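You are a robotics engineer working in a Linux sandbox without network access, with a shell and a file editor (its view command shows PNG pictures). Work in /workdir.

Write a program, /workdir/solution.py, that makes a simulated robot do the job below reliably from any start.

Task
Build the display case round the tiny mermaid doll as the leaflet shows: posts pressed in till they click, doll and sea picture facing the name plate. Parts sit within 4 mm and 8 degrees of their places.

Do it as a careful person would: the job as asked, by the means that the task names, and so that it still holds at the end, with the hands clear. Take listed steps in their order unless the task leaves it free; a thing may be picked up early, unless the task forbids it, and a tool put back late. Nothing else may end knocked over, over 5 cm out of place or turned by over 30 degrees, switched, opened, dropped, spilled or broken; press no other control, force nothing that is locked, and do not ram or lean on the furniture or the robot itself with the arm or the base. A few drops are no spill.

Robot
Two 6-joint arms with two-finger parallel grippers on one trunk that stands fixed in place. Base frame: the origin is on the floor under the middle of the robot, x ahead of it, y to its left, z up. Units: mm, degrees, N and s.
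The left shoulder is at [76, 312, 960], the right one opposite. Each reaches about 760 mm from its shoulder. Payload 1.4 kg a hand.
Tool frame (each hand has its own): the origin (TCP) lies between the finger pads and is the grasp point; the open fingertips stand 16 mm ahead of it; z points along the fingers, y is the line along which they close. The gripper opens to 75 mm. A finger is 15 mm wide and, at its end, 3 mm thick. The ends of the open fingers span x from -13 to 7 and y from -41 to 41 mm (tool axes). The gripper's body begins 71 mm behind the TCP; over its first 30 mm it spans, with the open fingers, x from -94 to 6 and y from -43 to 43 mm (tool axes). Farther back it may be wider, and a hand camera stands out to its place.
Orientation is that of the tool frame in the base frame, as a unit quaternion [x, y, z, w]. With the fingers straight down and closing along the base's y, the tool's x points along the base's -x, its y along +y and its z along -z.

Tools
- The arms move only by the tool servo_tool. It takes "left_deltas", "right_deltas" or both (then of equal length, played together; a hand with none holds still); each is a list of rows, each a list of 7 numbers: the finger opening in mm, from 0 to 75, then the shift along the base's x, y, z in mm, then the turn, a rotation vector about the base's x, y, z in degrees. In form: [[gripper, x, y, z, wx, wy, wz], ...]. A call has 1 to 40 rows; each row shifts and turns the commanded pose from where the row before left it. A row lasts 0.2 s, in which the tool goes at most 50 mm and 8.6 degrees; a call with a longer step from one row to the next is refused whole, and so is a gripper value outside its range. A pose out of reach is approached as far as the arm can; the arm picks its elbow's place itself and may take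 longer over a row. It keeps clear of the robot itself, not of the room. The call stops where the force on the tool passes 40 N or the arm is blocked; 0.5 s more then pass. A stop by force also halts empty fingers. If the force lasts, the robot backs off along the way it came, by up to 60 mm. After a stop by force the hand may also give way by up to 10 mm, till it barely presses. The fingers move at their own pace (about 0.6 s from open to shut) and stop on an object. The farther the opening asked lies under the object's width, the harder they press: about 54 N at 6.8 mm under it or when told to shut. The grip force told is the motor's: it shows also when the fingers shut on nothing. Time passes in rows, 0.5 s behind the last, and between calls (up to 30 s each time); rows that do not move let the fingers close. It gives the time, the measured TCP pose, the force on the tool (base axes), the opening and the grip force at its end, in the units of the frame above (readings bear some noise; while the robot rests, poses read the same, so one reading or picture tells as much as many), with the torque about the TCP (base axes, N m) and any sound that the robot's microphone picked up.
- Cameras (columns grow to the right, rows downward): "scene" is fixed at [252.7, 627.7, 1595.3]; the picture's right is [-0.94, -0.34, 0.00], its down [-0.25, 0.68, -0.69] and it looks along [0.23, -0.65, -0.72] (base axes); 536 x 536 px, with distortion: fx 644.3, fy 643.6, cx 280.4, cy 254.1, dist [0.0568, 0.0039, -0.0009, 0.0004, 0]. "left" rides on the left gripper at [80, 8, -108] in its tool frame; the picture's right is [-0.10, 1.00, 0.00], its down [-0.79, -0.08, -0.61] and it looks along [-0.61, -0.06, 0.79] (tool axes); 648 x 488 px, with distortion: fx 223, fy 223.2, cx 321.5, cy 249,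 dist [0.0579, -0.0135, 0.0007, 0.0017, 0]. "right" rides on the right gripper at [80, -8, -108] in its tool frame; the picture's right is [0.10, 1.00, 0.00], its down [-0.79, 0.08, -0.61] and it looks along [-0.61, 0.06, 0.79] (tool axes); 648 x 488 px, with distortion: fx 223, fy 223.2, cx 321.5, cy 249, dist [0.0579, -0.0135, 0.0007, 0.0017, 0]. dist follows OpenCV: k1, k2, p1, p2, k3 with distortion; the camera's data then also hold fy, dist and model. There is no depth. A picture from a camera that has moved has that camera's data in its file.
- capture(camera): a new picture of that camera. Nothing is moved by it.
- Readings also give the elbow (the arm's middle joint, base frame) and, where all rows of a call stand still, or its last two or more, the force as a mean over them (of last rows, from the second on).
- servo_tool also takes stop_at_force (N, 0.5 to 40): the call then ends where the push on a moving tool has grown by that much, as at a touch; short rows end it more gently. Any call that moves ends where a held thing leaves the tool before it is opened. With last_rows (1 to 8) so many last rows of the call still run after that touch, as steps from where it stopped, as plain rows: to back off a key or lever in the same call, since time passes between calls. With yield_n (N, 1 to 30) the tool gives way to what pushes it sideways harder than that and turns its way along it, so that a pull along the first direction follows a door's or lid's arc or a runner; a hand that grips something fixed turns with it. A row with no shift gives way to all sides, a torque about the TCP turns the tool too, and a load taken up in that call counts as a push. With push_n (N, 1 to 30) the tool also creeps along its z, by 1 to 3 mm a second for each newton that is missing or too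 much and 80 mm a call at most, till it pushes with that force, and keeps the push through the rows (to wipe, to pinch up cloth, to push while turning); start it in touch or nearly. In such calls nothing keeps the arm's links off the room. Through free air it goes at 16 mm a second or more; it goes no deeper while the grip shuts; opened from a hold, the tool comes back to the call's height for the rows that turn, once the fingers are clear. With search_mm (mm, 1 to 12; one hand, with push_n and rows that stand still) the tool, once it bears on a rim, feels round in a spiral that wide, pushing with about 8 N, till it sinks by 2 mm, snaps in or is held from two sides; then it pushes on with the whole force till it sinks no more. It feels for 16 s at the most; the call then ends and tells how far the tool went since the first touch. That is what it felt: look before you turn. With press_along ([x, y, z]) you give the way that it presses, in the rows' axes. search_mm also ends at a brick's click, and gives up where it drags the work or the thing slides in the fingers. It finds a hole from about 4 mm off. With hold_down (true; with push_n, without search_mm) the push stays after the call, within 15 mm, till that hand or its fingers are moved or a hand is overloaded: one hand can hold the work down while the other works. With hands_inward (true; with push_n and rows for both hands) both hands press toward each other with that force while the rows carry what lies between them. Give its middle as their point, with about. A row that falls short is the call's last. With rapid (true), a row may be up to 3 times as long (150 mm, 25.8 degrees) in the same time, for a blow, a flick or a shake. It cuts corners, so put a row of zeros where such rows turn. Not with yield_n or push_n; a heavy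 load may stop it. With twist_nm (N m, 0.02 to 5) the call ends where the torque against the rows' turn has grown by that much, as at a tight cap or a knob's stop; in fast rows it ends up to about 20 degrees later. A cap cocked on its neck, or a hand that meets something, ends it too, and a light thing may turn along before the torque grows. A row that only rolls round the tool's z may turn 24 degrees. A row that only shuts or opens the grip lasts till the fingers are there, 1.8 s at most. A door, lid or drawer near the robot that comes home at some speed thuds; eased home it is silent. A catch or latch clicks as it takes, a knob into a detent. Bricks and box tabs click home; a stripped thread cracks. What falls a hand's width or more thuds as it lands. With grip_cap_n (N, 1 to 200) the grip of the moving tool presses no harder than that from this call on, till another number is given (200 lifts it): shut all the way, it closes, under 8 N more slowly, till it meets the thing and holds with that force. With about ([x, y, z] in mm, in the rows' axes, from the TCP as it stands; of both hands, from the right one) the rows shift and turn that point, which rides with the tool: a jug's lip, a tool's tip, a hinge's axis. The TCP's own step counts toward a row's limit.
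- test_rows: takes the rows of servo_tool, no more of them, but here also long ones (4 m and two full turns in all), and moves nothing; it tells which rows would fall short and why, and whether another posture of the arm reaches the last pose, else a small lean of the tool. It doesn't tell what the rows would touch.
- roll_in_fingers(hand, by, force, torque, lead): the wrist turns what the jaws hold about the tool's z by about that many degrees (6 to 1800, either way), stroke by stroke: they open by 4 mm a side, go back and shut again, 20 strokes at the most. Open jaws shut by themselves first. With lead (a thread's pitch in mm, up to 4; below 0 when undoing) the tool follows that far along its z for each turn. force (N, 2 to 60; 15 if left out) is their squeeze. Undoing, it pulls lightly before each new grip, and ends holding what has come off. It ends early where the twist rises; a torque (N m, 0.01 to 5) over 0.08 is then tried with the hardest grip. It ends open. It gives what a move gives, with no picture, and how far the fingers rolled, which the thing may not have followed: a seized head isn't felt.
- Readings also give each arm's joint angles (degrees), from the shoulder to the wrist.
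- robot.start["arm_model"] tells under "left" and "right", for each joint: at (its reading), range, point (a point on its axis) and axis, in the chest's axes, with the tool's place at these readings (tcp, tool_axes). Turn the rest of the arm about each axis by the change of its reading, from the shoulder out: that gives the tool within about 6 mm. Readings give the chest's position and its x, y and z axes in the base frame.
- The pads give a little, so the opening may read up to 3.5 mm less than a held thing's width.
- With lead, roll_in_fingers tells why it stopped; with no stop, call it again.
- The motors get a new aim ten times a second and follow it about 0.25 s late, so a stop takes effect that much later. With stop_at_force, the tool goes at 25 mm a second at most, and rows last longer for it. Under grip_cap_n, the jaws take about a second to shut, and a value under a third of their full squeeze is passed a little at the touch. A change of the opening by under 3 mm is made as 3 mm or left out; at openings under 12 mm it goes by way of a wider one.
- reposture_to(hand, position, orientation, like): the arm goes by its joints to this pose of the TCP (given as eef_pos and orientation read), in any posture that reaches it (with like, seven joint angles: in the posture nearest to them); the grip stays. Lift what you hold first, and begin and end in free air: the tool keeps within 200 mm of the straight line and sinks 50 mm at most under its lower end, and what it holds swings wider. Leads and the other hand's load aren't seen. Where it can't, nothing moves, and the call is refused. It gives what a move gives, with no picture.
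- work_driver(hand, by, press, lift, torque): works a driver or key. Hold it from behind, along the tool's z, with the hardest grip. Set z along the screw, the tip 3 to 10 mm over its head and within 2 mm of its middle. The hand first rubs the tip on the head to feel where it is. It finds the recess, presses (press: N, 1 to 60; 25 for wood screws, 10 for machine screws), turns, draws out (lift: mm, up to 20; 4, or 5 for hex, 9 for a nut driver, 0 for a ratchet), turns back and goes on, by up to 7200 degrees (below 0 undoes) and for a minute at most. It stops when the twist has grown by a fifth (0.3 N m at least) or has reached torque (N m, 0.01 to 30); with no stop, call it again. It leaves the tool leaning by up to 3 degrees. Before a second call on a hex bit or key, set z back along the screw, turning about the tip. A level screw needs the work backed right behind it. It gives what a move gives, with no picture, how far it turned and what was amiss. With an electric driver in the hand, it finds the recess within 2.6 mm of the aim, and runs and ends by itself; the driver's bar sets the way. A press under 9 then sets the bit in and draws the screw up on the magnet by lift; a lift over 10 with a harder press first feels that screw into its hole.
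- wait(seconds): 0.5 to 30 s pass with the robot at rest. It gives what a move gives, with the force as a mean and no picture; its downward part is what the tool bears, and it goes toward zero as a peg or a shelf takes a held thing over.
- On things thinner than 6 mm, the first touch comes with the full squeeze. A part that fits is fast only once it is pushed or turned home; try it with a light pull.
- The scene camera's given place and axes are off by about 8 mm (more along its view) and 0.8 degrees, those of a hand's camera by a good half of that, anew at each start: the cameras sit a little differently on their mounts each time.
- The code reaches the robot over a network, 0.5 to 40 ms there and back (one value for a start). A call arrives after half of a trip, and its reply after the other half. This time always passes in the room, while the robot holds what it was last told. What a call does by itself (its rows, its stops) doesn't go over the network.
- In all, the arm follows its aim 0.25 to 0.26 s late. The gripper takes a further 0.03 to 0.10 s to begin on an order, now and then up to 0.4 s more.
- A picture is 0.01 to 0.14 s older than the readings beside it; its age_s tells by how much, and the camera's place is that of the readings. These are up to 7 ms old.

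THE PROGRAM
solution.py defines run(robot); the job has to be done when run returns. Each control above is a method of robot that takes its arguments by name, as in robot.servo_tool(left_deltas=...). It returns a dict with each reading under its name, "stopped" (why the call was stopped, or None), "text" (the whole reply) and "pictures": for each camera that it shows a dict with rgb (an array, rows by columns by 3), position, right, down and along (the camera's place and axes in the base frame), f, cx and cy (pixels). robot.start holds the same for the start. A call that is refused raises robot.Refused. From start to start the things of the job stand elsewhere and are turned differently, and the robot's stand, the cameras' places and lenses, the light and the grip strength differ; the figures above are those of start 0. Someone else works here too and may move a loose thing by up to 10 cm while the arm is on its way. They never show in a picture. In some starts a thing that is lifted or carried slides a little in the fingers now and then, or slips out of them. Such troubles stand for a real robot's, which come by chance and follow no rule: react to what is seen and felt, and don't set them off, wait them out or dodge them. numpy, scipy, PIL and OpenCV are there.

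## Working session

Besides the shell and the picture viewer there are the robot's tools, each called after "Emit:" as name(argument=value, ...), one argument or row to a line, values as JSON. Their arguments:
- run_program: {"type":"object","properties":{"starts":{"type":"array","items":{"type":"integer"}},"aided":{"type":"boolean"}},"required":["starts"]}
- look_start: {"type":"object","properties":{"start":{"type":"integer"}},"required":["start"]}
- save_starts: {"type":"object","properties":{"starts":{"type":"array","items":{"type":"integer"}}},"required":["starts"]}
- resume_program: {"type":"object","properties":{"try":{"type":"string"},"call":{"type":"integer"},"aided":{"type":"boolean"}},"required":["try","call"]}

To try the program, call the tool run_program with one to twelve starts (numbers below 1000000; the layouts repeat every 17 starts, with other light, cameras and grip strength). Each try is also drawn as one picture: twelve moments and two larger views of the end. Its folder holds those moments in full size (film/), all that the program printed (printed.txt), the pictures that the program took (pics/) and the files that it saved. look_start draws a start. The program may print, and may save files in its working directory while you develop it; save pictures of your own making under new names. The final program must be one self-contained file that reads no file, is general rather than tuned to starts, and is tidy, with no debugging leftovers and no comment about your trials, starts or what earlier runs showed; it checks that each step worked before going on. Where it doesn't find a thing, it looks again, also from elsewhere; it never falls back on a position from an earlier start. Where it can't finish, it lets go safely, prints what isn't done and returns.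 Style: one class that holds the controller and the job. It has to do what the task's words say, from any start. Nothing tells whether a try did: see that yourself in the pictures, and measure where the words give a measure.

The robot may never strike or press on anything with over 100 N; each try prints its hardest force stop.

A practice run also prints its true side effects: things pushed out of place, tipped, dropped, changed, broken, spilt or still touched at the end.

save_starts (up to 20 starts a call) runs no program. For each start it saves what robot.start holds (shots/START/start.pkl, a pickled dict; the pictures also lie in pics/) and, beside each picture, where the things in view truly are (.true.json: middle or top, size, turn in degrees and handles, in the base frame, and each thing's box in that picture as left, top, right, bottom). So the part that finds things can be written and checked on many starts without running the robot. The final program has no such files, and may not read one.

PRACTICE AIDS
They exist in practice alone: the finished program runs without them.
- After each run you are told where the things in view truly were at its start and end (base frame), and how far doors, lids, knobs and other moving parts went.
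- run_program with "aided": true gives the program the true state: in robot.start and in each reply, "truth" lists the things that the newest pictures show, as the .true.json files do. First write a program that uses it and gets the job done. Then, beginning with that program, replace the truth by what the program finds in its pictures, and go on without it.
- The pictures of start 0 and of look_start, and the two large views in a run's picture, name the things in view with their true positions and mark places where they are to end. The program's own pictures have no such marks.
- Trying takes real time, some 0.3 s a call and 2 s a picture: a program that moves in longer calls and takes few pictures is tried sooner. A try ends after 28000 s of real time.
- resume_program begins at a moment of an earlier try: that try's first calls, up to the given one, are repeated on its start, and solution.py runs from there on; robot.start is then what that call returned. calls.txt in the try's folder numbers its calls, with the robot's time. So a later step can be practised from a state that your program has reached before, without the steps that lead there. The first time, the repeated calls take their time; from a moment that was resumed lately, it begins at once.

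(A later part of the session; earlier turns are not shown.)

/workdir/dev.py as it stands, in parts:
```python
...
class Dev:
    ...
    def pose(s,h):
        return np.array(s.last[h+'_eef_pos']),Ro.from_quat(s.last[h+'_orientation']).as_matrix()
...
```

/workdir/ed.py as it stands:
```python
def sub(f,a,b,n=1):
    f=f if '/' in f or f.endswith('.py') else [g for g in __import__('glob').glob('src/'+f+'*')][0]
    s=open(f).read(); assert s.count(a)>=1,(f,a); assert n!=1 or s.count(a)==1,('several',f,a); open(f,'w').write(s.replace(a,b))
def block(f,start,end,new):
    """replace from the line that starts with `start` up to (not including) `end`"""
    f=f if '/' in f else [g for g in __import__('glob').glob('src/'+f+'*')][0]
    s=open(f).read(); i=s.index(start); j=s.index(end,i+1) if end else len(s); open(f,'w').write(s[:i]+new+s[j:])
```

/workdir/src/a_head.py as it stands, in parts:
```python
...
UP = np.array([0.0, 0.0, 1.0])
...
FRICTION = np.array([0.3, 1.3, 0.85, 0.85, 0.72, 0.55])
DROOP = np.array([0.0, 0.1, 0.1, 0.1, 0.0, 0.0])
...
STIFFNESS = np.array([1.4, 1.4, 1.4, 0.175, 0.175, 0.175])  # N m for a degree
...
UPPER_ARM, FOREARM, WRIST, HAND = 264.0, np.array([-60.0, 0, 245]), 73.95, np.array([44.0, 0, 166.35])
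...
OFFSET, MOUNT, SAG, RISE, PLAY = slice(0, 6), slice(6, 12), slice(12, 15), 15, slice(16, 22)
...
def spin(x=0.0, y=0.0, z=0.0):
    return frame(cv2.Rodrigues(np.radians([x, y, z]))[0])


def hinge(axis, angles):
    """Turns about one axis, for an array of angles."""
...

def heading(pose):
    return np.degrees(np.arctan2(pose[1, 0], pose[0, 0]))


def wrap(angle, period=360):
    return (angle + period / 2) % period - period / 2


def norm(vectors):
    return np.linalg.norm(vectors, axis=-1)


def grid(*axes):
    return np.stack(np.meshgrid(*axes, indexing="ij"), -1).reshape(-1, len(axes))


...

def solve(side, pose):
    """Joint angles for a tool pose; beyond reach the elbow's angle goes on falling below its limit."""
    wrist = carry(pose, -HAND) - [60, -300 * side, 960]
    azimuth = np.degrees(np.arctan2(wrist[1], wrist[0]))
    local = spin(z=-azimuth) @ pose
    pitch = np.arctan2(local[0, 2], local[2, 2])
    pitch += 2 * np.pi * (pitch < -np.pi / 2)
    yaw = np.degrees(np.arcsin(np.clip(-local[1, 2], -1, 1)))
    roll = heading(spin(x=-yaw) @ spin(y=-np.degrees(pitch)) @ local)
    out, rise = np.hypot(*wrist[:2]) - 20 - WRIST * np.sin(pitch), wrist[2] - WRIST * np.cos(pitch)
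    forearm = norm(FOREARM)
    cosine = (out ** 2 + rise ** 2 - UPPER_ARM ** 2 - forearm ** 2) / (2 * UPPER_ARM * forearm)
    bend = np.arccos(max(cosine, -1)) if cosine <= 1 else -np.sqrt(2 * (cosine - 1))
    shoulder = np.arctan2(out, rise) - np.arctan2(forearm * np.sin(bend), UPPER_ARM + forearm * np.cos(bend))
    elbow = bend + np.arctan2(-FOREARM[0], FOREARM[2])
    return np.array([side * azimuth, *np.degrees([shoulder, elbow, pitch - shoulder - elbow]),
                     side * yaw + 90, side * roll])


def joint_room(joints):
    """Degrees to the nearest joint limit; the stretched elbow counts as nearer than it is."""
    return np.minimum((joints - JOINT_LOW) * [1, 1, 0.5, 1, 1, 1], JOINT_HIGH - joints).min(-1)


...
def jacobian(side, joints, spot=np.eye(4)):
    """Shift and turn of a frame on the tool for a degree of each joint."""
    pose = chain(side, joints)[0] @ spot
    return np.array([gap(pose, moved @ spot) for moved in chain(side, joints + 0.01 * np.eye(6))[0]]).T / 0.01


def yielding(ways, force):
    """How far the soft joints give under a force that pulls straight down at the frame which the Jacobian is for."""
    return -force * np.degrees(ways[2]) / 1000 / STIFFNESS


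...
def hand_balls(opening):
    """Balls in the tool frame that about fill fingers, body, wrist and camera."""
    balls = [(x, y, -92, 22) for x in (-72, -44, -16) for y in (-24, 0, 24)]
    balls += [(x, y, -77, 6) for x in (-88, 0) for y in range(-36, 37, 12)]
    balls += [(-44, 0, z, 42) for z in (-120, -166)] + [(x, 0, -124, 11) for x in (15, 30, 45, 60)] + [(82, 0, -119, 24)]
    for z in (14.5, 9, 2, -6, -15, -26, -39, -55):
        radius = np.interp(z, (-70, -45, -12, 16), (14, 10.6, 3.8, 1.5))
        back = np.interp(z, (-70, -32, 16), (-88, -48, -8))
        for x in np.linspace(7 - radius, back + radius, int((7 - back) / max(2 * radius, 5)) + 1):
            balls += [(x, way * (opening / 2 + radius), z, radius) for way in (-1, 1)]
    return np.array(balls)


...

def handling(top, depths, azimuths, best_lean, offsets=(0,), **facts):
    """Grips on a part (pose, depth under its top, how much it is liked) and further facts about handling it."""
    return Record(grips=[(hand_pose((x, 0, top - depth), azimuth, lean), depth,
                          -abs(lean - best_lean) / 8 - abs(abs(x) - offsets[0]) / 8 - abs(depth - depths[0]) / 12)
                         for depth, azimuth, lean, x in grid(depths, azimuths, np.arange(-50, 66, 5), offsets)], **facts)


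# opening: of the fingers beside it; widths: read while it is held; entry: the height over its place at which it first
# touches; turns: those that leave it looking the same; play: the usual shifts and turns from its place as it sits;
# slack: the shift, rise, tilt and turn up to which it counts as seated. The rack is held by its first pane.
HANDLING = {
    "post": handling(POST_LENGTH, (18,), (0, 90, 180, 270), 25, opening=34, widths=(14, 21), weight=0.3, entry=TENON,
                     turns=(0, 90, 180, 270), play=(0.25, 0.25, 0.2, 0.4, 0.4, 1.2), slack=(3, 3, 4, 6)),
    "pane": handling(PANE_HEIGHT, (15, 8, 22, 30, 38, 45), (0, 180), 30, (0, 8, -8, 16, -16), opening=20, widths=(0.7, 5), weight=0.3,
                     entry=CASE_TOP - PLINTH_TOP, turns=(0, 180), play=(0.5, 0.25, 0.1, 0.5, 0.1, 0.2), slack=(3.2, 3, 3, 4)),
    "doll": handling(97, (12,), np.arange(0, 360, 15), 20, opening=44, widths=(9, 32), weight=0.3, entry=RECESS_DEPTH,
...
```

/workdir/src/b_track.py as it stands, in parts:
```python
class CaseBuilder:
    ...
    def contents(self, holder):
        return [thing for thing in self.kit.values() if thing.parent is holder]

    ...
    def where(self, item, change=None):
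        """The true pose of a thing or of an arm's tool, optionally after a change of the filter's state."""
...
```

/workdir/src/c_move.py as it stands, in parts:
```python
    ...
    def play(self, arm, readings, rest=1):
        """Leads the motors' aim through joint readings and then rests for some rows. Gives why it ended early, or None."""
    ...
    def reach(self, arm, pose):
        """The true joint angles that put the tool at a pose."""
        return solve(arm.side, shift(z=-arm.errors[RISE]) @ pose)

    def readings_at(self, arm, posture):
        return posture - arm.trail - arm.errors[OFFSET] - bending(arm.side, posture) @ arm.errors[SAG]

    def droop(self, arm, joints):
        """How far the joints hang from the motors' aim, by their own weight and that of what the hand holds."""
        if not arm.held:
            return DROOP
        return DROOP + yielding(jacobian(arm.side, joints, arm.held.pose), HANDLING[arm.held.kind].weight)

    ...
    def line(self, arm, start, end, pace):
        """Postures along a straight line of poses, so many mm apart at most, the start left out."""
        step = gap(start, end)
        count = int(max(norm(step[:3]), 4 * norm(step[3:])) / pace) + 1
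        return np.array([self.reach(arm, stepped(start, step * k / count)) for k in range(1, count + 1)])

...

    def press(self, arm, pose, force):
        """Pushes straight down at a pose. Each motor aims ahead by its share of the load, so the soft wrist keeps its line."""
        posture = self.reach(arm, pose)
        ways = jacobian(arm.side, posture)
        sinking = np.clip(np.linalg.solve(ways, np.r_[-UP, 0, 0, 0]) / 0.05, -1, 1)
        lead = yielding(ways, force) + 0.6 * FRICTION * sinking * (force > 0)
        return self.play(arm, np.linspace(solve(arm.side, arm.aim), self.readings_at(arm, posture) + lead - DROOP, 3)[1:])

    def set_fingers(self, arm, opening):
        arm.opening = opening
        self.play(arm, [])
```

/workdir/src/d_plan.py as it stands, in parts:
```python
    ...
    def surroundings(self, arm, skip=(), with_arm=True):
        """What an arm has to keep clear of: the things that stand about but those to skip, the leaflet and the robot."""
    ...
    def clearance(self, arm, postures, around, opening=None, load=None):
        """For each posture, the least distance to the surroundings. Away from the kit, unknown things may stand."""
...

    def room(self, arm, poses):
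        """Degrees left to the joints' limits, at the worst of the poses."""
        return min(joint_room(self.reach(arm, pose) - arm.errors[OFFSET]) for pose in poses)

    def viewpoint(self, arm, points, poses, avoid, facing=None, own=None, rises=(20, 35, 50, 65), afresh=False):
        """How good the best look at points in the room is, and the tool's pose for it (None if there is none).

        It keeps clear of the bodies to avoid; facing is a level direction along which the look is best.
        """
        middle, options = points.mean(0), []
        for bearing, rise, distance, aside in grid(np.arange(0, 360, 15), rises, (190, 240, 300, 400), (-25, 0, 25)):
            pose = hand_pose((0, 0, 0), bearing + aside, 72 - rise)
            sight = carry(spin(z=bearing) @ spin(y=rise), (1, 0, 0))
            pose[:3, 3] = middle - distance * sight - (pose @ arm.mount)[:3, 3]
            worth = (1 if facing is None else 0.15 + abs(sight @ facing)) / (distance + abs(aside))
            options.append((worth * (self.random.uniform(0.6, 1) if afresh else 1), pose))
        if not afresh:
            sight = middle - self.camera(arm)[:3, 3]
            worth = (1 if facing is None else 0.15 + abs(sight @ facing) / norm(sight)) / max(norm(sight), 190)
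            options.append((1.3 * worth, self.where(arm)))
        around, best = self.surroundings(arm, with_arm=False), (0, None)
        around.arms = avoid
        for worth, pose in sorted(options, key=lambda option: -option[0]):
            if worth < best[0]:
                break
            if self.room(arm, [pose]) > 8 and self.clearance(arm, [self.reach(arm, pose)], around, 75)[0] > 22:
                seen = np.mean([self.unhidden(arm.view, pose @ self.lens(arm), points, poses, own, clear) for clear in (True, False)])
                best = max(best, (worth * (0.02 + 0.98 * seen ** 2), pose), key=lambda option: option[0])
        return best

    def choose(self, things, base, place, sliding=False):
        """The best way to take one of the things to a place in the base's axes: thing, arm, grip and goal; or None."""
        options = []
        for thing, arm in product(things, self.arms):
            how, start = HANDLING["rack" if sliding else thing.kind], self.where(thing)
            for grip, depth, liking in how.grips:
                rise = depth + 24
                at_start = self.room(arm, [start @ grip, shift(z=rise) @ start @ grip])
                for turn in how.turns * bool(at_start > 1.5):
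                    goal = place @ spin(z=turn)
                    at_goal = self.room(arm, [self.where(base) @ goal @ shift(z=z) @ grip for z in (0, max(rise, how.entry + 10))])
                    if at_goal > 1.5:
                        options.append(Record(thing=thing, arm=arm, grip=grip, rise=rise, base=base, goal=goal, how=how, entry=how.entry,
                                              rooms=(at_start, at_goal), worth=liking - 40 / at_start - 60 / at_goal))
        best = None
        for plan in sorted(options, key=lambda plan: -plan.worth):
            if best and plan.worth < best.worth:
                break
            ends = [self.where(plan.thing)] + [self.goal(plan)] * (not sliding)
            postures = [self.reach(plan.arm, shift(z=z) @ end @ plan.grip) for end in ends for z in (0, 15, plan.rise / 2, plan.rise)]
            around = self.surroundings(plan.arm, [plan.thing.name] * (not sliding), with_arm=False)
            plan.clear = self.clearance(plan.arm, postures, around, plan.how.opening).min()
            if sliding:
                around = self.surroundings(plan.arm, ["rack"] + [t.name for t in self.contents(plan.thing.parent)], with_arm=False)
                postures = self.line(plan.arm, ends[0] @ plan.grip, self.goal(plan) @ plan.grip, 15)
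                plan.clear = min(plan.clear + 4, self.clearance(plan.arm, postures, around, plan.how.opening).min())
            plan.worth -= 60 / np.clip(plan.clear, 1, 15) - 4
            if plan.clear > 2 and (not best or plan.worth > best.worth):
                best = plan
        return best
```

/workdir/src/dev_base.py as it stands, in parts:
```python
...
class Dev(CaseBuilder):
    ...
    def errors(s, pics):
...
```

```bash
cd /workdir && sed -n '/===== sea/,/===== doll/p' runs/021_start21/log.txt | grep -v '^route\|^viewp\|^CHECK\|TRUE MOVE' | cut -c1-200 | head -110
```

```text
===== sea backdrop 208.7
choose((backdrop),plinth,[ 0. 50. 22.]y0) -> None cpu0 
choose((backdrop),plinth,[ 0. 50. 22.]y0) -> None cpu0 
choose((backdrop),plinth,[ 0. 50. 22.]y0) -> None cpu0 
choose((backdrop),plinth,[ 0. 50. 22.]y0) -> None cpu0 
choose((backdrop),plinth,[ 0. 50. 22.]y0) -> None cpu0 
choose((backdrop),plinth,[ 0. 50. 22.]y0) -> None cpu0 
choose((backdrop),plinth,[ 0. 50. 22.]y0) -> [backdrop left az-0 ln25 x0 z68 rooms [4. 7.] clear 11 worth -22.3] cpu1 
choose((backdrop),plinth,[ 0. 50. 22.]y0) -> [backdrop left az-0 ln30 x0 z75 rooms [7. 8.] clear 13 worth -16.4] cpu1 
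choose((backdrop),plinth,[ 0. 50. 22.]y0) -> [backdrop left az-0 ln30 x0 z75 rooms [10.  8.] clear 13 worth -14.2] cpu1 
choose((backdrop),plinth,[ 0. 50. 22.]y0) -> [backdrop left az-0 ln35 x8 z83 rooms [12.  9.] clear 14 worth -13.3] cpu1 
choose((backdrop),plinth,[ 0. 50. 22.]y0) -> [backdrop left az-0 ln40 x8 z83 rooms [11. 12.] clear 14 worth -12.4] cpu1 
choose((pane 0),None,[346.5 261.6 734.9]y-104) -> [pane 0 left az180 ln15 x-32 z57 rooms [24. 39.] clear 12 worth -6.9] cpu0 
   #179 t=219.9 l n=19 p=[499.7 266.6 889.6] lag=[-1.9  3.   8.4  0.4 -0.6  0.9] F=[ 9.9 -0.7  0.7] w=20.1
  track l55 rack:96 pane0:55 pane1:79 pane2:62 backdrop:70 
  track r56 plinth:76 doll:76 lid:94 rack:79 block:59 post0:87 post1:80 post3:61 pane0:45 backdrop:63 LOOSE:all 
all_in_place(pane 0) -> True cpu0 
   #182 t=221.2 l n=2 p=[499.6 266.1 890.7] lag=[-0.8  3.6  8.4  0.3 -0.7  1. ] F=[ 4.1 -0.8 -0.7] w=20.1
   #183 t=224.2 l n=12 p=[501.8 265.8 794. ] lag=[ -3.8   0.9 -12.5  -0.4   1.1   1.1] F=[-0.4  0.3  3.6] w=20.1
  track l57 rack:92 pane0:62 pane1:71 pane2:71 backdrop:90 
   #185 t=225.2 l n=2 p=[502.3 266.1 789.8] lag=[ 2.9  3.6 -6.   0.5  0.1 -0.4] F=[-2.6 -1.2  1. ] w=20.1
   #186 t=226.1 l n=2 p=[501.  266.3 789.9] lag=[ 6.4  3.9 10.7  0.4 -1.3 -0.4] F=[ 0.5 -1.7 -2.6] w=20.1
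   #187 t=227.1 l n=2 p=[501.1 265.9 790.9] lag=[ 8.3  1.4 12.1 -0.4 -1.7 -0.2] F=[-2.1 -0.4 -3.2] w=20.1
   #188 t=228.0 l n=2 p=[504.4 267.3 792.9] lag=[10.   0.9 10.9 -0.4 -2.4 -0.1] F=[-2.3 -0.6 -3.5] w=20.1
   #189 t=228.9 l n=1 p=[503.5 267.4 793.1] lag=[10.9  0.7 10.8 -0.3 -2.5 -0.2] F=[ 1.2 -1.2  0. ] w=1.9
  track l58 rack:94 pane0:76 pane1:67 pane2:76 backdrop:86 
  track r59 plinth:76 doll:80 lid:96 rack:78 block:66 post0:90 post1:76 post3:61 pane0:2 backdrop:65 
pick() -> True cpu1 astray [-11.5 150.5  -0.1  -0.3  -0.   -0.2]
   #192 t=231.4 l n=8 p=[497.8 268.3 792.7] lag=[-11.1   2.1   5.3  -0.1   1.6  -0.4] F=[ 8.9 -1.7  1.3] w=1.9
  track l60 rack:89 pane0:83 pane1:69 pane2:63 backdrop:76 LOOSE:all LOOSE:pane 0[0 0 0 4 0 0] 
  track r61 plinth:73 doll:78 lid:96 rack:83 block:70 post0:92 post1:80 post3:59 pane0:26 backdrop:64 
   #195 t=234.1 l n=9 p=[492.7 268.2 796.9] lag=[-21.5   6.8   0.5   1.3   4.2  -0.6] F=[ 6.8 -2.  -1.8] w=1.9
  track l62 rack:91 pane0:49 pane1:85 pane2:78 backdrop:71 LOOSE:rack[ 1 -1  0  0  0  1] 
  track r63 plinth:74 doll:75 lid:98 rack:81 block:62 post0:89 post1:78 post3:61 pane0:16 pane1:2 pane2:35 backdrop:73 
   #198 t=236.8 l n=9 p=[487.3 268.3 797.4] lag=[-22.4   7.5   0.3   1.3   4.6  -0.7] F=[ 9.3 -1.5 -1.4] w=1.9
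  track l64 rack:86 pane0:44 pane1:71 pane2:56 backdrop:76 LOOSE:rack[ 1 -1  0  0  0  1] LOOSE:pane 2[ 0  0  0 -1  0  0] 
  track r65 plinth:72 doll:75 lid:95 rack:80 block:64 post0:83 post1:77 post3:55 pane0:24 pane1:20 pane2:47 backdrop:58 
   #201 t=239.6 l n=9 p=[481.3 269.6 797.9] lag=[-22.6   7.4  -0.9   1.3   4.7  -0.7] F=[ 6.2 -1.7 -1.2] w=1.9
  track l66 rack:84 pane0:36 pane1:60 pane2:64 backdrop:64 LOOSE:pane 1[ 0  0  0 -1  0  0] LOOSE:backdrop[ 0  0  0 -1  0  0] 
  track r67 plinth:66 doll:75 lid:98 rack:75 block:67 post0:87 post1:76 post3:62 pane0:50 pane1:13 pane2:97 backdrop:55 
   #204 t=242.3 l n=9 p=[478.  269.7 798.4] lag=[-25.6   7.3  -1.5   1.3   5.3  -0.7] F=[ 8.4 -1.8 -1.7] w=1.9
  track l68 rack:84 pane0:56 pane1:68 pane2:61 backdrop:82 LOOSE:pane 0[0 0 0 1 0 0] 
  track r69 plinth:69 doll:76 lid:98 rack:90 block:59 post0:91 post1:76 post3:73 pane0:39 pane1:29 pane2:12 backdrop:65 
   #207 t=245.2 l n=9 p=[474.1 271.  798.4] lag=[-26.8   6.9  -2.6   1.3   5.4  -0.8] F=[ 8.7 -1.8 -1.1] w=1.9
  track l70 rack:83 pane0:67 pane1:69 pane2:59 backdrop:91 LOOSE:backdrop[0 1 0 5 0 0] 
  track r71 plinth:70 doll:76 lid:98 rack:83 block:62 post0:88 post1:78 post3:61 pane0:64 pane1:13 pane2:81 backdrop:74 
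   #210 t=247.9 l n=9 p=[471.  272.  797.9] lag=[-28.4   7.2  -2.9   1.4   5.7  -0.8] F=[ 7.  -2.7 -1.9] w=1.9
  track l72 rack:85 pane0:59 pane1:69 pane2:66 backdrop:93 
  track r73 plinth:64 doll:76 lid:98 rack:82 block:58 post0:78 post1:76 post3:59 pane0:45 pane1:40 pane2:56 
   #213 t=250.7 l n=9 p=[467.4 272.1 797.7] lag=[-28.4   7.4  -2.6   1.3   6.   -0.9] F=[ 7.8 -2.6 -2. ] w=1.9
  track l74 rack:86 pane0:50 pane1:69 pane2:64 backdrop:92 
  track r75 plinth:67 doll:75 lid:96 rack:85 block:55 post0:67 post1:74 post3:56 pane0:49 pane1:21 pane2:20 
   #216 t=253.5 l n=9 p=[460.4 273.3 795.5] lag=[-24.7   6.8  -1.4   1.3   5.2  -0.9] F=[ 7.4 -1.6 -1.5] w=1.9
  track l76 rack:81 pane0:61 pane1:72 pane2:71 backdrop:95 LOOSE:pane 0[ 0  0  0 -1  0  0] LOOSE:pane 1[0 1 0 4 0 0] 
  track r77 plinth:64 doll:76 lid:95 rack:91 block:69 post0:85 post1:79 post3:63 pane0:59 pane1:46 pane2:44 LOOSE:all 
   #219 t=256.3 l n=9 p=[455.1 274.8 798.4] lag=[-24.5   6.6  -1.6   1.1   5.1  -1. ] F=[ 9.  -1.5 -2.9] w=1.9
  track l78 rack:84 pane0:73 pane1:62 pane2:60 backdrop:90 
  track r79 plinth:65 doll:76 lid:98 rack:98 block:66 post0:91 post1:77 post3:61 pane0:46 pane1:40 backdrop:65 
   #222 t=259.1 l n=9 p=[450.4 275.7 797.6] lag=[-25.8   6.2  -1.8   1.2   5.2  -1. ] F=[ 8.2 -2.3 -1.8] w=1.9
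  track l80 rack:85 pane0:81 pane1:65 pane2:66 backdrop:88 
  track r81 plinth:68 doll:76 lid:96 rack:91 block:65 post0:86 post1:78 post3:55 pane0:17 pane1:44 backdrop:80 
   #225 t=261.8 l n=9 p=[447.9 276.5 798.6] lag=[-28.1   6.7  -2.6   1.2   5.5  -1.1] F=[ 7.7 -2.  -1.3] w=1.9
  track l82 rack:83 pane0:78 pane1:72 pane2:65 backdrop:84 LOOSE:pane 0[0 0 0 0 0 0] 
  track r83 plinth:70 doll:73 lid:98 rack:100 block:63 post0:76 post1:78 post3:55 pane0:14 pane1:43 backdrop:88 
   #228 t=264.8 l n=10 p=[445.8 276.5 799.1] lag=[-29.5   6.8  -3.4   1.2   6.   -1.1] F=[ 8.1 -1.7 -1.6] w=1.9
  track l84 rack:86 pane0:50 pane1:68 pane2:63 backdrop:80 
  track r85 plinth:68 doll:73 lid:95 rack:100 block:63 post0:73 post1:75 post3:61 pane0:14 pane1:40 pane2:19 backdrop:85 
   #231 t=267.8 l n=10 p=[444.7 277.3 797.2] lag=[-33.9   6.9  -6.8   1.2   7.   -1.2] F=[ 7.3 -2.6 -0.1] w=1.9
  track l86 rack:89 pane0:78 pane1:70 pane2:67 backdrop:74 LOOSE:pane 0[0 0 0 1 0 0] 
  track r87 plinth:65 doll:73 lid:93 rack:100 block:60 post0:59 post1:72 post3:56 pane0:9 pane1:35 pane2:14 backdrop:87 
   #234 t=269.4 l n=3 p=[447.2 276.8 797.8] lag=[-0.7  1.2  0.9  0.   0.3 -0. ] F=[ 2.4 -0.1  0.3] w=1.9
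   #235 t=270.3 l n=1 p=[446.6 276.9 798.3] lag=[ 0.4  1.4  0.8  0.2 -0.1  0. ] F=[ 2.3 -0.5 -0.9] w=20.1
   #236 t=273.4 l n=13 p=[445.3 276.7 898.9] lag=[ 4.   0.5 11.2 -0.  -1.7 -0.1] F=[-1.6 -0.7 -3.3] w=20.1
  track l88 rack:93 pane0:86 pane1:79 pane2:52 backdrop:72 LOOSE:pane 1[0 0 0 1 0 0] 
  track r89 plinth:66 doll:75 lid:96 rack:100 block:65 post0:83 post1:75 post3:67 pane0:49 pane1:43 backdrop:74 LOOSE:all 
slide_rack([411.9 245.1 730. ]y-104) -> False cpu8 
arrange_rack((backdrop),[ 0. 50. 22.]y0) -> False cpu14 
choose((backdrop),plinth,[ 0. 50. 22.]y0) -> [backdrop left az-0 ln25 x8 z75 rooms [2. 4.] clear 4 worth -50.2] cpu1 
choose((backdrop),plinth,[ 0. 50. 22.]y0) -> [backdrop left az-0 ln35 x8 z91 rooms [4. 6.] clear 7 worth -28.4] cpu1 
choose((backdrop),plinth,[ 0. 50. 22.]y0) -> [backdrop left az-0 ln40 x8 z98 rooms [5. 7.] clear 10 worth -20.7] cpu1 
choose((backdrop),plinth,[ 0. 50. 22.]y0) -> [backdrop left az-0 ln40 x8 z98 rooms [9. 7.] clear 10 worth -17.4] cpu1 
choose((backdrop),plinth,[ 0. 50. 22.]y0) -> [backdrop left az-0 ln40 x8 z98 rooms [12.  7.] clear 10 worth -16.3] cpu1 
choose((backdrop),plinth,[ 0. 50. 22.]y0) -> [backdrop left az-0 ln40 x8 z98 rooms [13.  7.] clear 10 worth -16.1] cpu1 
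choose((backdrop),plinth,[ 0. 50. 22.]y0) -> [backdrop left az-0 ln40 x8 z98 rooms [13.  7.] clear 10 worth -16.2] cpu1 
choose((backdrop),plinth,[ 0. 50. 22.]y0) -> [backdrop left az-0 ln40 x8 z98 rooms [8. 7.] clear 10 worth -17.8] cpu1 
choose((pane 0),None,[386.5 256.8 734.9]y-103) -> [pane 0 left az180 ln25 x-32 z57 rooms [32. 33.] clear 9 worth -7.2] cpu0 
   #239 t=284.2 r n=8 p=[376.6  12.6 889.2] lag=[-0.6  3.6 -2.5 -1.   0.8 -0.2] F=[-6.1 -4.7  0.2] w=74.9
   #240 t=285.8 l n=5 p=[448.5 279.3 893.3] lag=[-0.6  1.  -8.8  0.7  0.6  0.4] F=[ 0.4 -0.1  2.2] w=20.1
  track l90 rack:98 pane0:87 pane1:73 pane2:53 backdrop:92 
  track r91 plinth:88 doll:44 rack:80 post1:84 post3:63 pane0:36 pane1:93 backdrop:59 
all_in_place(pane 0) -> True cpu0 
   #243 t=289.3 l n=13 p=[449.3 277.8 793.7] lag=[ -3.5  -0.2 -10.4   0.7   0.6   0.1] F=[0.1 0.5 2.1] w=20.1
  track l92 rack:78 pane0:0 pane1:56 pane2:44 backdrop:57 LOOSE:pane 1[ 0  0  0 -1  0  0] 
   #245 t=290.2 l n=1 p=[449.1 278.2 793. ] lag=[ -3.8  -0.1 -10.3   0.8   0.7   0.1] F=[2.1 0.5 3.4] w=20.1
   #246 t=293.4 l n=13 p=[447.5 277.6 893.1] lag=[ 5.4  0.1 11.8  0.1 -2.2  0.3] F=[-0.2  1.1 -3.3] w=20.1
pick() -> False cpu1 astray [-2.3 60.2 -5.  -0.  -0.  -0.4]
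slide_rack([451.5 241.5 730. ]y-103) -> False cpu1 
arrange_rack((backdrop),[ 0. 50. 22.]y0) -> False cpu9 
choose((backdrop),plinth,[ 0. 50. 22.]y0) -> [backdrop left az-0 ln25 x8 z75 rooms [2. 3.] clear 4 worth -57.9] cpu0 
choose((backdrop),plinth,[ 0. 50. 22.]y0) -> [backdrop left az-0 ln30 x8 z83 rooms [6. 4.] clear 5 worth -30.8] cpu1 
choose((backdrop),plinth,[ 0. 50. 22.]y0) -> [backdrop left az-0 ln40 x8 z98 rooms [5. 6.] clear 10 worth -22.0] cpu1 
choose((backdrop),plinth,[ 0. 50. 22.]y0) -> [backdrop left az-0 ln40 x8 z98 rooms [9. 6.] clear 10 worth -18.2] cpu1 
choose((backdrop),plinth,[ 0. 50. 22.]y0) -> [backdrop left az-0 ln40 x8 z98 rooms [12.  6.] clear 10 worth -17.0] cpu1 
choose((backdrop),plinth,[ 0. 50. 22.]y0) -> [backdrop left az-0 ln45 x8 z98 rooms [9. 9.] clear 9 worth -16.4] cpu1 
choose((backdrop),plinth,[ 0. 50. 22.]y0) -> [backdrop left az-0 ln45 x8 z98 rooms [9. 9.] clear 9 worth -16.7] cpu1 
choose((backdrop),plinth,[ 0. 50. 22.]y0) -> [backdrop left az-0 ln40 x8 z98 rooms [8. 6.] clear 10 worth -18.5] cpu1 
choose((pane 0),None,[386.7 255.9 734.9]y-104) -> [pane 0 left az180 ln25 x-32 z57 rooms [32. 33.] clear 9 worth -7.2] cpu0 
   #247 t=302.7 l n=3 p=[449.3 277.4 892.7] lag=[ 1.6  0.9  5.3  0.3 -1.7  0.2] F=[ 6.6 -0.8  0.3] w=20.1
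  track l93 rack:98 pane0:85 pane1:74 pane2:55 backdrop:92 
  track r94 plinth:84 doll:53 rack:83 post1:84 post3:57 pane0:45 pane1:94 backdrop:49 
```

```bash
cd /workdir && sed -n '/===== front pane/,/===== lid/p' runs/021_start21/log.txt | grep -v '^route\|^viewp\|^CHECK\|TRUE MOVE' | cut -c1-200 | head -64
```

```text
===== front pane 755.2
choose((pane 0),plinth,[  0. -50.  22.]y0) -> [pane 0 left az-0 ln30 x0 z98 rooms [17. 19.] clear 21 worth -5.4] cpu1 
choose((pane 0),None,[497.2 236.9 734.9]y-103) -> [pane 0 left az-0 ln25 x32 z57 rooms [24. 25.] clear 10 worth -7.8] cpu1 
   #711 t=762.0 l n=19 p=[363.4 224.2 894.1] lag=[-3.4  1.7  1.4 -1.   0.5 -0.5] F=[ 5.4 -0.9  0.1] w=20.1
  track l273 plinth:79 doll:76 lid:97 rack:74 block:92 post0:70 post1:62 post2:78 post3:72 pane0:54 pane1:100 pane2:48 backdrop:81 
  track r274 plinth:57 doll:53 lid:99 rack:66 block:82 post0:57 post1:51 post2:96 post3:37 pane0:38 pane1:53 pane2:97 backdrop:67 
all_in_place(pane 0) -> True cpu1 
   #714 t=763.4 l n=2 p=[364.2 225.2 894.7] lag=[ 0.1  1.3 -2.5 -0.9  1.2 -0.1] F=[-2.3 -1.6 -0.5] w=20.1
   #715 t=764.3 l n=2 p=[363.  226.4 893.1] lag=[ 1.1  1.1 -3.3 -0.9  1.2  0. ] F=[-4.8 -1.3  0. ] w=20.1
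   #716 t=767.5 l n=13 p=[364.4 226.2 792.6] lag=[-3.4  0.6 -7.9 -0.7  1.3 -0.1] F=[1. 0. 3.] w=20.1
  track l275 plinth:84 doll:86 lid:96 rack:67 post0:88 post1:57 post3:73 pane0:40 
   #718 t=768.6 l n=1 p=[365.3 226.4 792.5] lag=[-4.7  0.5 -7.7 -0.8  1.6 -0.1] F=[ 0.3 -0.4  4.4] w=1.9
  track l276 plinth:80 doll:85 lid:96 rack:77 post0:75 post1:63 post3:74 pane0:86 
  track r277 plinth:57 doll:47 lid:99 rack:73 block:76 post0:54 post1:48 post2:92 post3:34 pane0:48 pane1:47 pane2:96 backdrop:61 
pick() -> True cpu1 astray [   8.7 -121.2    8.2    0.9    0.     0.3]
   #721 t=771.1 l n=8 p=[369.6 225.8 792.7] lag=[15.8 -1.5 -5.  -0.9 -1.8  0.2] F=[-7.3  0.5  3.4] w=1.9
  track l278 plinth:70 doll:84 lid:94 rack:75 post0:73 post1:67 post3:74 pane0:88 LOOSE:pane 0[ 0  0  0 -3  0  0] 
  track r279 plinth:58 doll:50 lid:99 rack:72 block:75 post0:46 post1:46 post2:96 post3:38 pane1:56 pane2:96 backdrop:58 
   #724 t=773.9 l n=9 p=[371.4 224.7 792.7] lag=[28.4 -4.8 -5.  -1.5 -4.7 -0.6] F=[-8.7  2.2  6.9] w=1.9
  track l280 plinth:77 doll:81 lid:92 rack:74 post0:72 post1:64 post3:74 pane0:80 LOOSE:pane 0[ 0  0  0 -2  0  0] 
  track r281 plinth:57 doll:53 lid:99 rack:73 block:80 post0:49 post1:50 post2:98 post3:37 pane1:45 pane2:97 backdrop:61 
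   #727 t=776.6 l n=9 p=[372.9 225.4 792.8] lag=[30.9 -4.1 -5.2 -1.6 -5.8 -0.7] F=[-10.4   2.5   6. ] w=1.9
  track l282 plinth:73 doll:82 lid:95 rack:72 post0:81 post1:62 post3:72 pane0:82 LOOSE:pane 0[ 0  0  0 -1  0  0] 
  track r283 plinth:57 doll:54 lid:98 rack:73 block:79 post0:44 post1:50 post2:92 post3:37 pane1:49 pane2:88 backdrop:56 
   #730 t=779.4 l n=9 p=[372.3 224.9 792.2] lag=[32.7 -4.  -5.1 -1.7 -5.9 -0.8] F=[-9.7  2.   5.7] w=1.9
  track l284 plinth:76 doll:85 lid:90 rack:74 post0:74 post1:61 post3:75 pane0:84 
  track r285 plinth:58 doll:52 lid:99 rack:69 block:71 post0:44 post1:48 post2:95 post3:39 pane1:56 pane2:84 backdrop:64 
   #733 t=782.3 l n=10 p=[373.4 224.7 792.7] lag=[33.3 -4.7 -5.1 -1.8 -6.1 -0.7] F=[-9.5  1.5  7.2] w=1.9
  track l286 plinth:79 doll:82 lid:91 rack:81 post0:82 post1:64 post3:75 pane0:85 
  track r287 plinth:56 doll:51 lid:98 rack:62 block:80 post0:44 post1:48 post2:91 post3:34 pane1:52 pane2:95 backdrop:61 
   #736 t=785.2 l n=10 p=[372.1 225.  792.5] lag=[33.9 -4.4 -5.1 -1.8 -6.1 -0.8] F=[-8.4  2.2  7.1] w=1.9
  track l288 plinth:83 doll:80 lid:91 rack:78 post0:81 post1:64 post3:75 pane0:75 
  track r289 plinth:57 doll:52 lid:99 rack:65 block:83 post0:42 post1:49 post2:92 post3:36 pane1:55 pane2:97 backdrop:64 
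   #739 t=788.1 l n=10 p=[372.5 224.4 792.4] lag=[33.8 -4.3 -5.2 -1.8 -6.1 -0.8] F=[-8.6  0.8  6.5] w=1.9
  track l290 plinth:83 doll:80 lid:92 rack:79 post0:80 post1:63 post3:76 pane0:78 
  track r291 plinth:58 doll:51 lid:99 rack:66 block:82 post0:48 post1:50 post2:90 post3:37 pane1:53 pane2:91 backdrop:58 
   #742 t=791.0 l n=10 p=[372.2 224.6 792.5] lag=[34.  -4.4 -5.2 -1.7 -6.2 -0.8] F=[-9.4  2.3  6.5] w=1.9
  track l292 plinth:79 doll:84 lid:92 rack:76 post0:80 post1:64 post3:78 pane0:80 
  track r293 plinth:58 doll:52 lid:98 rack:67 block:80 post0:48 post1:47 post2:90 post3:33 pane1:53 pane2:94 backdrop:61 
   #745 t=793.9 l n=10 p=[373.1 224.3 793. ] lag=[34.  -4.3 -5.2 -1.7 -6.2 -0.8] F=[-8.3  1.7  6.3] w=1.9
  track l294 plinth:82 doll:81 lid:93 rack:79 post0:82 post1:65 post3:77 pane0:84 
  track r295 plinth:59 doll:51 lid:98 rack:65 block:81 post0:47 post1:49 post2:86 post3:38 pane1:57 pane2:97 backdrop:59 
   #748 t=796.8 l n=10 p=[372.1 224.7 792.1] lag=[33.9 -4.  -5.2 -1.6 -6.3 -0.9] F=[-8.6  2.5  6.7] w=1.9
  track l296 plinth:81 doll:82 lid:94 rack:73 post0:80 post1:60 post3:74 pane0:81 
  track r297 plinth:59 doll:51 lid:98 rack:64 block:83 post0:47 post1:49 post2:89 post3:41 pane1:63 pane2:88 backdrop:62 
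   #751 t=799.8 l n=10 p=[372.5 224.4 792.5] lag=[33.9 -4.2 -5.3 -1.6 -6.3 -0.9] F=[-6.5  1.9  5.7] w=1.9
  track l298 plinth:78 doll:81 lid:95 rack:77 post0:81 post1:61 post3:76 pane0:79 backdrop:6 
  track r299 plinth:56 doll:54 lid:98 rack:63 block:79 post0:48 post1:50 post2:87 post3:39 pane1:55 pane2:97 backdrop:63 
   #754 t=802.7 l n=10 p=[373.2 223.6 792.9] lag=[33.9 -3.9 -5.3 -1.6 -6.3 -0.9] F=[-6.9  1.7  5.9] w=1.9
  track l300 plinth:84 doll:85 lid:93 rack:78 post0:82 post1:60 post3:74 pane0:81 backdrop:12 
  track r301 plinth:56 doll:54 lid:98 rack:62 block:82 post0:48 post1:50 post2:85 post3:35 pane1:46 pane2:94 backdrop:56 
   #757 t=805.6 l n=10 p=[372.7 224.2 792.6] lag=[34.  -4.1 -5.3 -1.6 -6.3 -0.9] F=[-8.4  1.8  6.1] w=1.9
  track l302 plinth:83 doll:82 lid:94 rack:74 post0:85 post1:63 post3:76 pane0:75 backdrop:3 
  track r303 plinth:57 doll:48 lid:98 rack:58 block:84 post0:50 post1:50 post2:89 post3:36 pane1:51 pane2:81 backdrop:53 
   #760 t=808.5 l n=10 p=[372.8 224.1 792.7] lag=[33.9 -4.  -5.3 -1.6 -6.3 -0.9] F=[-8.7  1.7  5.4] w=1.9
  track l304 plinth:81 doll:83 lid:93 rack:74 post0:84 post1:59 post3:75 pane0:85 backdrop:9 
  track r305 plinth:57 doll:48 lid:98 rack:58 block:84 post0:50 post1:48 post2:86 post3:33 pane1:54 pane2:91 backdrop:58 
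   #763 t=810.0 l n=3 p=[372.2 223.9 792.7] lag=[ 1.5  0.6  0.3 -0.   0.1  0.1] F=[ 5.9  2.2 -0.2] w=1.9
   #764 t=811.0 l n=1 p=[371.8 222.  792.7] lag=[ 2.3  2.2  0.6 -0.   0.   0.4] F=[ 3.4  1.  -0.9] w=20.1
   #765 t=814.1 l n=13 p=[368.1 222.  894.4] lag=[ 7.6  1.9  8.5 -0.  -1.   0.2] F=[-1.   1.2 -4.1] w=20.1
  track l306 plinth:92 doll:72 lid:98 rack:71 block:68 post0:73 post1:55 post2:77 post3:70 pane0:29 pane1:91 pane2:30 backdrop:60 
  track r307 plinth:57 doll:54 lid:98 rack:77 block:85 post0:43 post1:50 post2:85 post3:40 pane0:38 pane1:57 pane2:91 backdrop:59 LOOSE:rack[ 1 -1  0  0  0  2] 
slide_rack([562.3 221.7 730. ]y-103) -> False cpu8 
arrange_rack((pane 0),[  0. -50.  22.]y0) -> False cpu9 
```

```bash
cd /workdir && rm -rf src_v3 && cp -r src src_v3
cat rp.py; python3 - <<'E'
from ed import *
block('a_head','def heading(pose):','def wrap(','''def heading(pose):
    return np.degrees(np.arctan2(pose[..., 1, 0], pose[..., 0, 0]))


''')
block('a_head','def solve(side, pose):','def joint_room(','''def solve(side, pose):
    """Joint angles for a tool pose (or many); beyond reach the elbow's angle goes on falling below its limit."""
    x, y, z = np.moveaxis((pose @ np.r_[-HAND, 1])[..., :3] - [60, -300 * side, 960], -1, 0)
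    azimuth = np.degrees(np.arctan2(y, x))
    local = hinge(2, -azimuth) @ pose
    pitch = np.arctan2(local[..., 0, 2], local[..., 2, 2])
    pitch = pitch + 2 * np.pi * (pitch < -np.pi / 2)
    yaw = np.degrees(np.arcsin(np.clip(-local[..., 1, 2], -1, 1)))
    roll = heading(hinge(0, -yaw) @ hinge(1, -np.degrees(pitch)) @ local)
    out, rise = np.hypot(x, y) - 20 - WRIST * np.sin(pitch), z - WRIST * np.cos(pitch)
    forearm = norm(FOREARM)
    cosine = (out ** 2 + rise ** 2 - UPPER_ARM ** 2 - forearm ** 2) / (2 * UPPER_ARM * forearm)
    bend = np.arccos(np.clip(cosine, -1, 1)) - np.sqrt(2 * np.maximum(cosine - 1, 0))
    shoulder = np.arctan2(out, rise) - np.arctan2(forearm * np.sin(bend), UPPER_ARM + forearm * np.cos(bend))
    elbow = bend + np.arctan2(-FOREARM[0], FOREARM[2])
    return np.stack([side * azimuth, *np.degrees([shoulder, elbow, pitch - shoulder - elbow]), side * yaw + 90, side * roll], -1)


''')
sub('a_head','''def yielding(ways, force):
    """How far the soft joints give under a force that pulls straight down at the frame which the Jacobian is for."""
    return -force * np.degrees(ways[2]) / 1000 / STIFFNESS
''','''def yielding(ways, force):
    """How far the soft joints give under a force (a vector) at the frame which the Jacobian is for."""
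    return np.degrees(force @ ways[:3]) / 1000 / STIFFNESS
''')
sub('a_head','''            balls += [(x, way * (opening / 2 + radius), z, radius) for way in (-1, 1)]
    return''','''            balls += [(x, way * (opening / 2 + radius), z, radius) for way in (-1, 1)]
    balls += [(6, way * (opening / 2 + 1), z, 1) for z in range(-70, -10, 9) for way in (-1, 1)]
    return''')
block('a_head','def handling(top','# opening: of','''def handling(top, depths, azimuths, best_lean, offsets=(0,), **facts):
    """Grips on a part, with their depths under its top and how much each is liked, and further facts about handling it."""
    depth, azimuth, lean, x = grid(depths, azimuths, np.arange(-50, 81, 5), offsets).T
    grips = hinge(2, azimuth) @ hinge(1, 180 - lean)
    grips[:, 0, 3], grips[:, 2, 3] = x, top - depth
    likings = -abs(lean - best_lean) / 8 - abs(abs(x) - offsets[0]) / 8 - abs(depth - depths[0]) / 12
    return Record(grips=grips, depths=depth, likings=likings, **facts)


''')
sub('a_head','(0, 8, -8, 16, -16), opening=20','(0, 8, -8, 16, -16, 22, -22), opening=20')
sub('c_move','HANDLING[arm.held.kind].weight)','-HANDLING[arm.held.kind].weight * UP)')
block('c_move','    def press(self','    def set_fingers','''    def press(self, arm, pose, force, way=-UP, rows=2):
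        """Pushes at a pose with a force along a way. Each motor aims ahead by its share of the load, so the soft wrist keeps its line."""
        posture = self.reach(arm, pose)
        ways = jacobian(arm.side, posture)
        moving = np.clip(np.linalg.solve(ways, np.r_[way, 0, 0, 0]) / 0.05, -1, 1)
        lead = yielding(ways, force * way) + 0.6 * FRICTION * moving * (force > 0)
        return self.play(arm, np.linspace(solve(arm.side, arm.aim), self.readings_at(arm, posture) + lead - DROOP, rows + 1)[1:])

''')
block('d_plan','    def room(self','    def viewpoint','''    def room(self, arm, poses):
        """Degrees left to the joints' limits, at the worst of the poses (each may be an array of alternatives)."""
        return joint_room(self.reach(arm, np.array(poses)) - arm.errors[OFFSET]).min(0)

''')
block('d_plan','    def choose(self',None,'''    def choose(self, things, base, place, sliding=False):
        """The best way to take one of the things to a place in the base's axes: thing, arm, grip and goal; or None."""
        options = []
        for thing, arm in product(things, self.arms):
            how, start = HANDLING["rack" if sliding else thing.kind], self.where(thing)
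            rises = how.depths + 24
            at_start = self.room(arm, [start @ how.grips, raised(start @ how.grips, rises)])
            for goal in (place @ spin(z=turn) for turn in how.turns):
                ends = self.where(base) @ goal @ how.grips
                at_goal = self.room(arm, [ends, raised(ends, np.maximum(rises, how.entry + 10))])
                options += [Record(thing=thing, arm=arm, grip=how.grips[k], rise=rises[k], base=base, goal=goal, how=how, entry=how.entry,
                                   rooms=(at_start[k], at_goal[k]), worth=how.likings[k] - 40 / at_start[k] - 60 / at_goal[k])
                            for k in np.flatnonzero(np.minimum(at_start, at_goal) > 1.5)]
        best, arounds = None, {}
        for plan in sorted(options, key=lambda plan: -plan.worth):
            if best and plan.worth < best.worth:
                break
            arm, thing = plan.arm, plan.thing
            ends = np.array([self.where(thing), self.goal(plan)]) @ plan.grip
            if thing.name not in arounds:
                skipped = [thing.parent] + self.contents(thing.parent) if sliding else [thing]
                arounds[thing.name] = self.surroundings(arm, [t.name for t in skipped], with_arm=False), self.surroundings(arm, with_arm=False)
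            around, all_round = arounds[thing.name]
            postures = self.reach(arm, np.concatenate([raised(ends, z) for z in (0, 15, plan.rise / 2, plan.rise)]))
            plan.clear = self.clearance(arm, postures[:2], around, plan.how.widths[0]).min()
            if plan.clear > 2:
                plan.clear = min(plan.clear, self.clearance(arm, postures, around, plan.how.opening).min())
            if sliding and plan.clear > 2:
                plan.clear = min(plan.clear, self.clearance(arm, postures[::2], all_round, plan.how.opening).min() + 4,
                                 self.clearance(arm, self.line(arm, *ends, 15), around, plan.how.opening).min())
            plan.worth -= 60 / np.clip(plan.clear, 1, 15) - 4
            if plan.clear > 2 and (not best or plan.worth > best.worth):
                best = plan
        return best
''')
sub('a_head','def heading(pose):','''def raised(poses, heights):
    poses = poses.copy()
    poses[..., 2, 3] += heights
    return poses


def heading(pose):''')
E
grep -n "\.grips\|yielding(" src/*.py t13.py; cat t13.py
```

```text
# rp.py RUN first last : replay tracking over shots with the present tracker; parent changes / finds are copied from the saved states
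from lib import *
Dev=devclass()
def replay(run,first,last):
    run=rundir(run); b,pic=shot(run,first,cls=Dev); prev=None
    for n in range(first,last+1):
        if not os.path.exists(f'{run}/shot{n+1:03d}.pkl'): break
        o,pic=shot(run,n); nx,_=shot(run,n+1)
        for a,oa in zip(b.arms,o.arms):
            kept=np.exp(-np.abs(oa.joints-a.joints)/.3); sl=a.slot[PLAY]; a.errors[PLAY]*=kept; b.cov[sl]*=kept[:,None]; b.cov[:,sl]*=kept; b.cov[sl,sl]+=(1-kept**2)*PLAY_SPREAD**2
            a.joints,a.loads,a.width,a.trail=oa.joints,oa.loads,oa.width,oa.trail
        pic.arm=b.arms[pic.arm.side>0]; b.seen=b.seen or {}
        for t in pic.truth or []: b.seen[t['name']]=t
        nm=lambda p: p and p.name
        for k,t in b.kit.items():
            u=o.kit[k]; t.built=u.built
            if nm(u.parent)!=nm(t.parent):
                if u.parent.is_arm:
                    a=b.arms[u.parent.side>0]; a.held=b.put(t,a,u.pose,(1.2,.5,1.2,.7,1.5,.7),inv(u.pose))
                else:
                    t.parent.held=None; b.put(t,b.kit[u.parent.name],u.pose,(1,1,1.5,1,1,1.5))
        for a in b.arms:
            if a.held: b.loosen(a.held,(.3,.1,.3,.1,.3,.1),inv(a.held.pose))
        t0=time.process_time()
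        b.snap=lambda arm:pic
        if not pic.arm.calibrated: b.glance(pic.arm)
        else: b.track(pic)
        for k in KIT:
            if b.kit[k].missing and not nx.kit[k].missing:
                b.try_out(b.kit[k],b.plinth.pose@inv(nx.plinth.pose)@nx.kit[k].pose,[pic])
        if os.environ.get('T'): print('   cpu',round(time.process_time()-t0,2))
    return b
if __name__=='__main__': replay(sys.argv[1],int(sys.argv[2]),int(sys.argv[3]))
src/a_head.py:238:def yielding(ways, force):
src/c_move.py:50:        return DROOP + yielding(jacobian(arm.side, joints, arm.held.pose), -HANDLING[arm.held.kind].weight * UP)
src/c_move.py:100:        lead = yielding(ways, force * way) + 0.6 * FRICTION * moving * (force > 0)
src/d_plan.py:136:            at_start = self.room(arm, [start @ how.grips, raised(start @ how.grips, rises)])
src/d_plan.py:138:                ends = self.where(base) @ goal @ how.grips
src/d_plan.py:140:                options += [Record(thing=thing, arm=arm, grip=how.grips[k], rise=rises[k], base=base, goal=goal, how=how, entry=how.entry,
from lib import *
class B(CaseBuilder):
    def slide_rack(s,pose):
        rack=s.kit['rack']; handle=s.contents(rack)[0]; plan=s.choose([handle],None,pose@handle.pose,sliding=True)
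        d=(inv(s.plinth.pose)@pose)[:2,3]-(inv(s.plinth.pose)@rack.pose)[:2,3]
        s.note+=f" slide{d.round()}{plan.arm.name[0]+gripinfo(plan.grip)+' c%.0f w%.0f'%(plan.clear,plan.worth) if plan else 'NOPLAN'}"
        if plan: rack.pose=pose
        return bool(plan)
    def bring(s,plan):
        s.note+=f" {plan.thing.kind[:2]}:{plan.arm.name[0]}{plan.worth:.0f}"
        s.put(plan.thing,plan.base,plan.goal,np.zeros(6)); return True
for st in map(int,sys.argv[1:]):
    b=offline(st,B); b.note=''; t=time.time()
    try:
        for step in STEPS: b.do_step(*step)
    except RuntimeError as e: b.note+=' !! '+str(e)
    print(st,b.note,f'{time.time()-t:.0f}s',flush=True)
```

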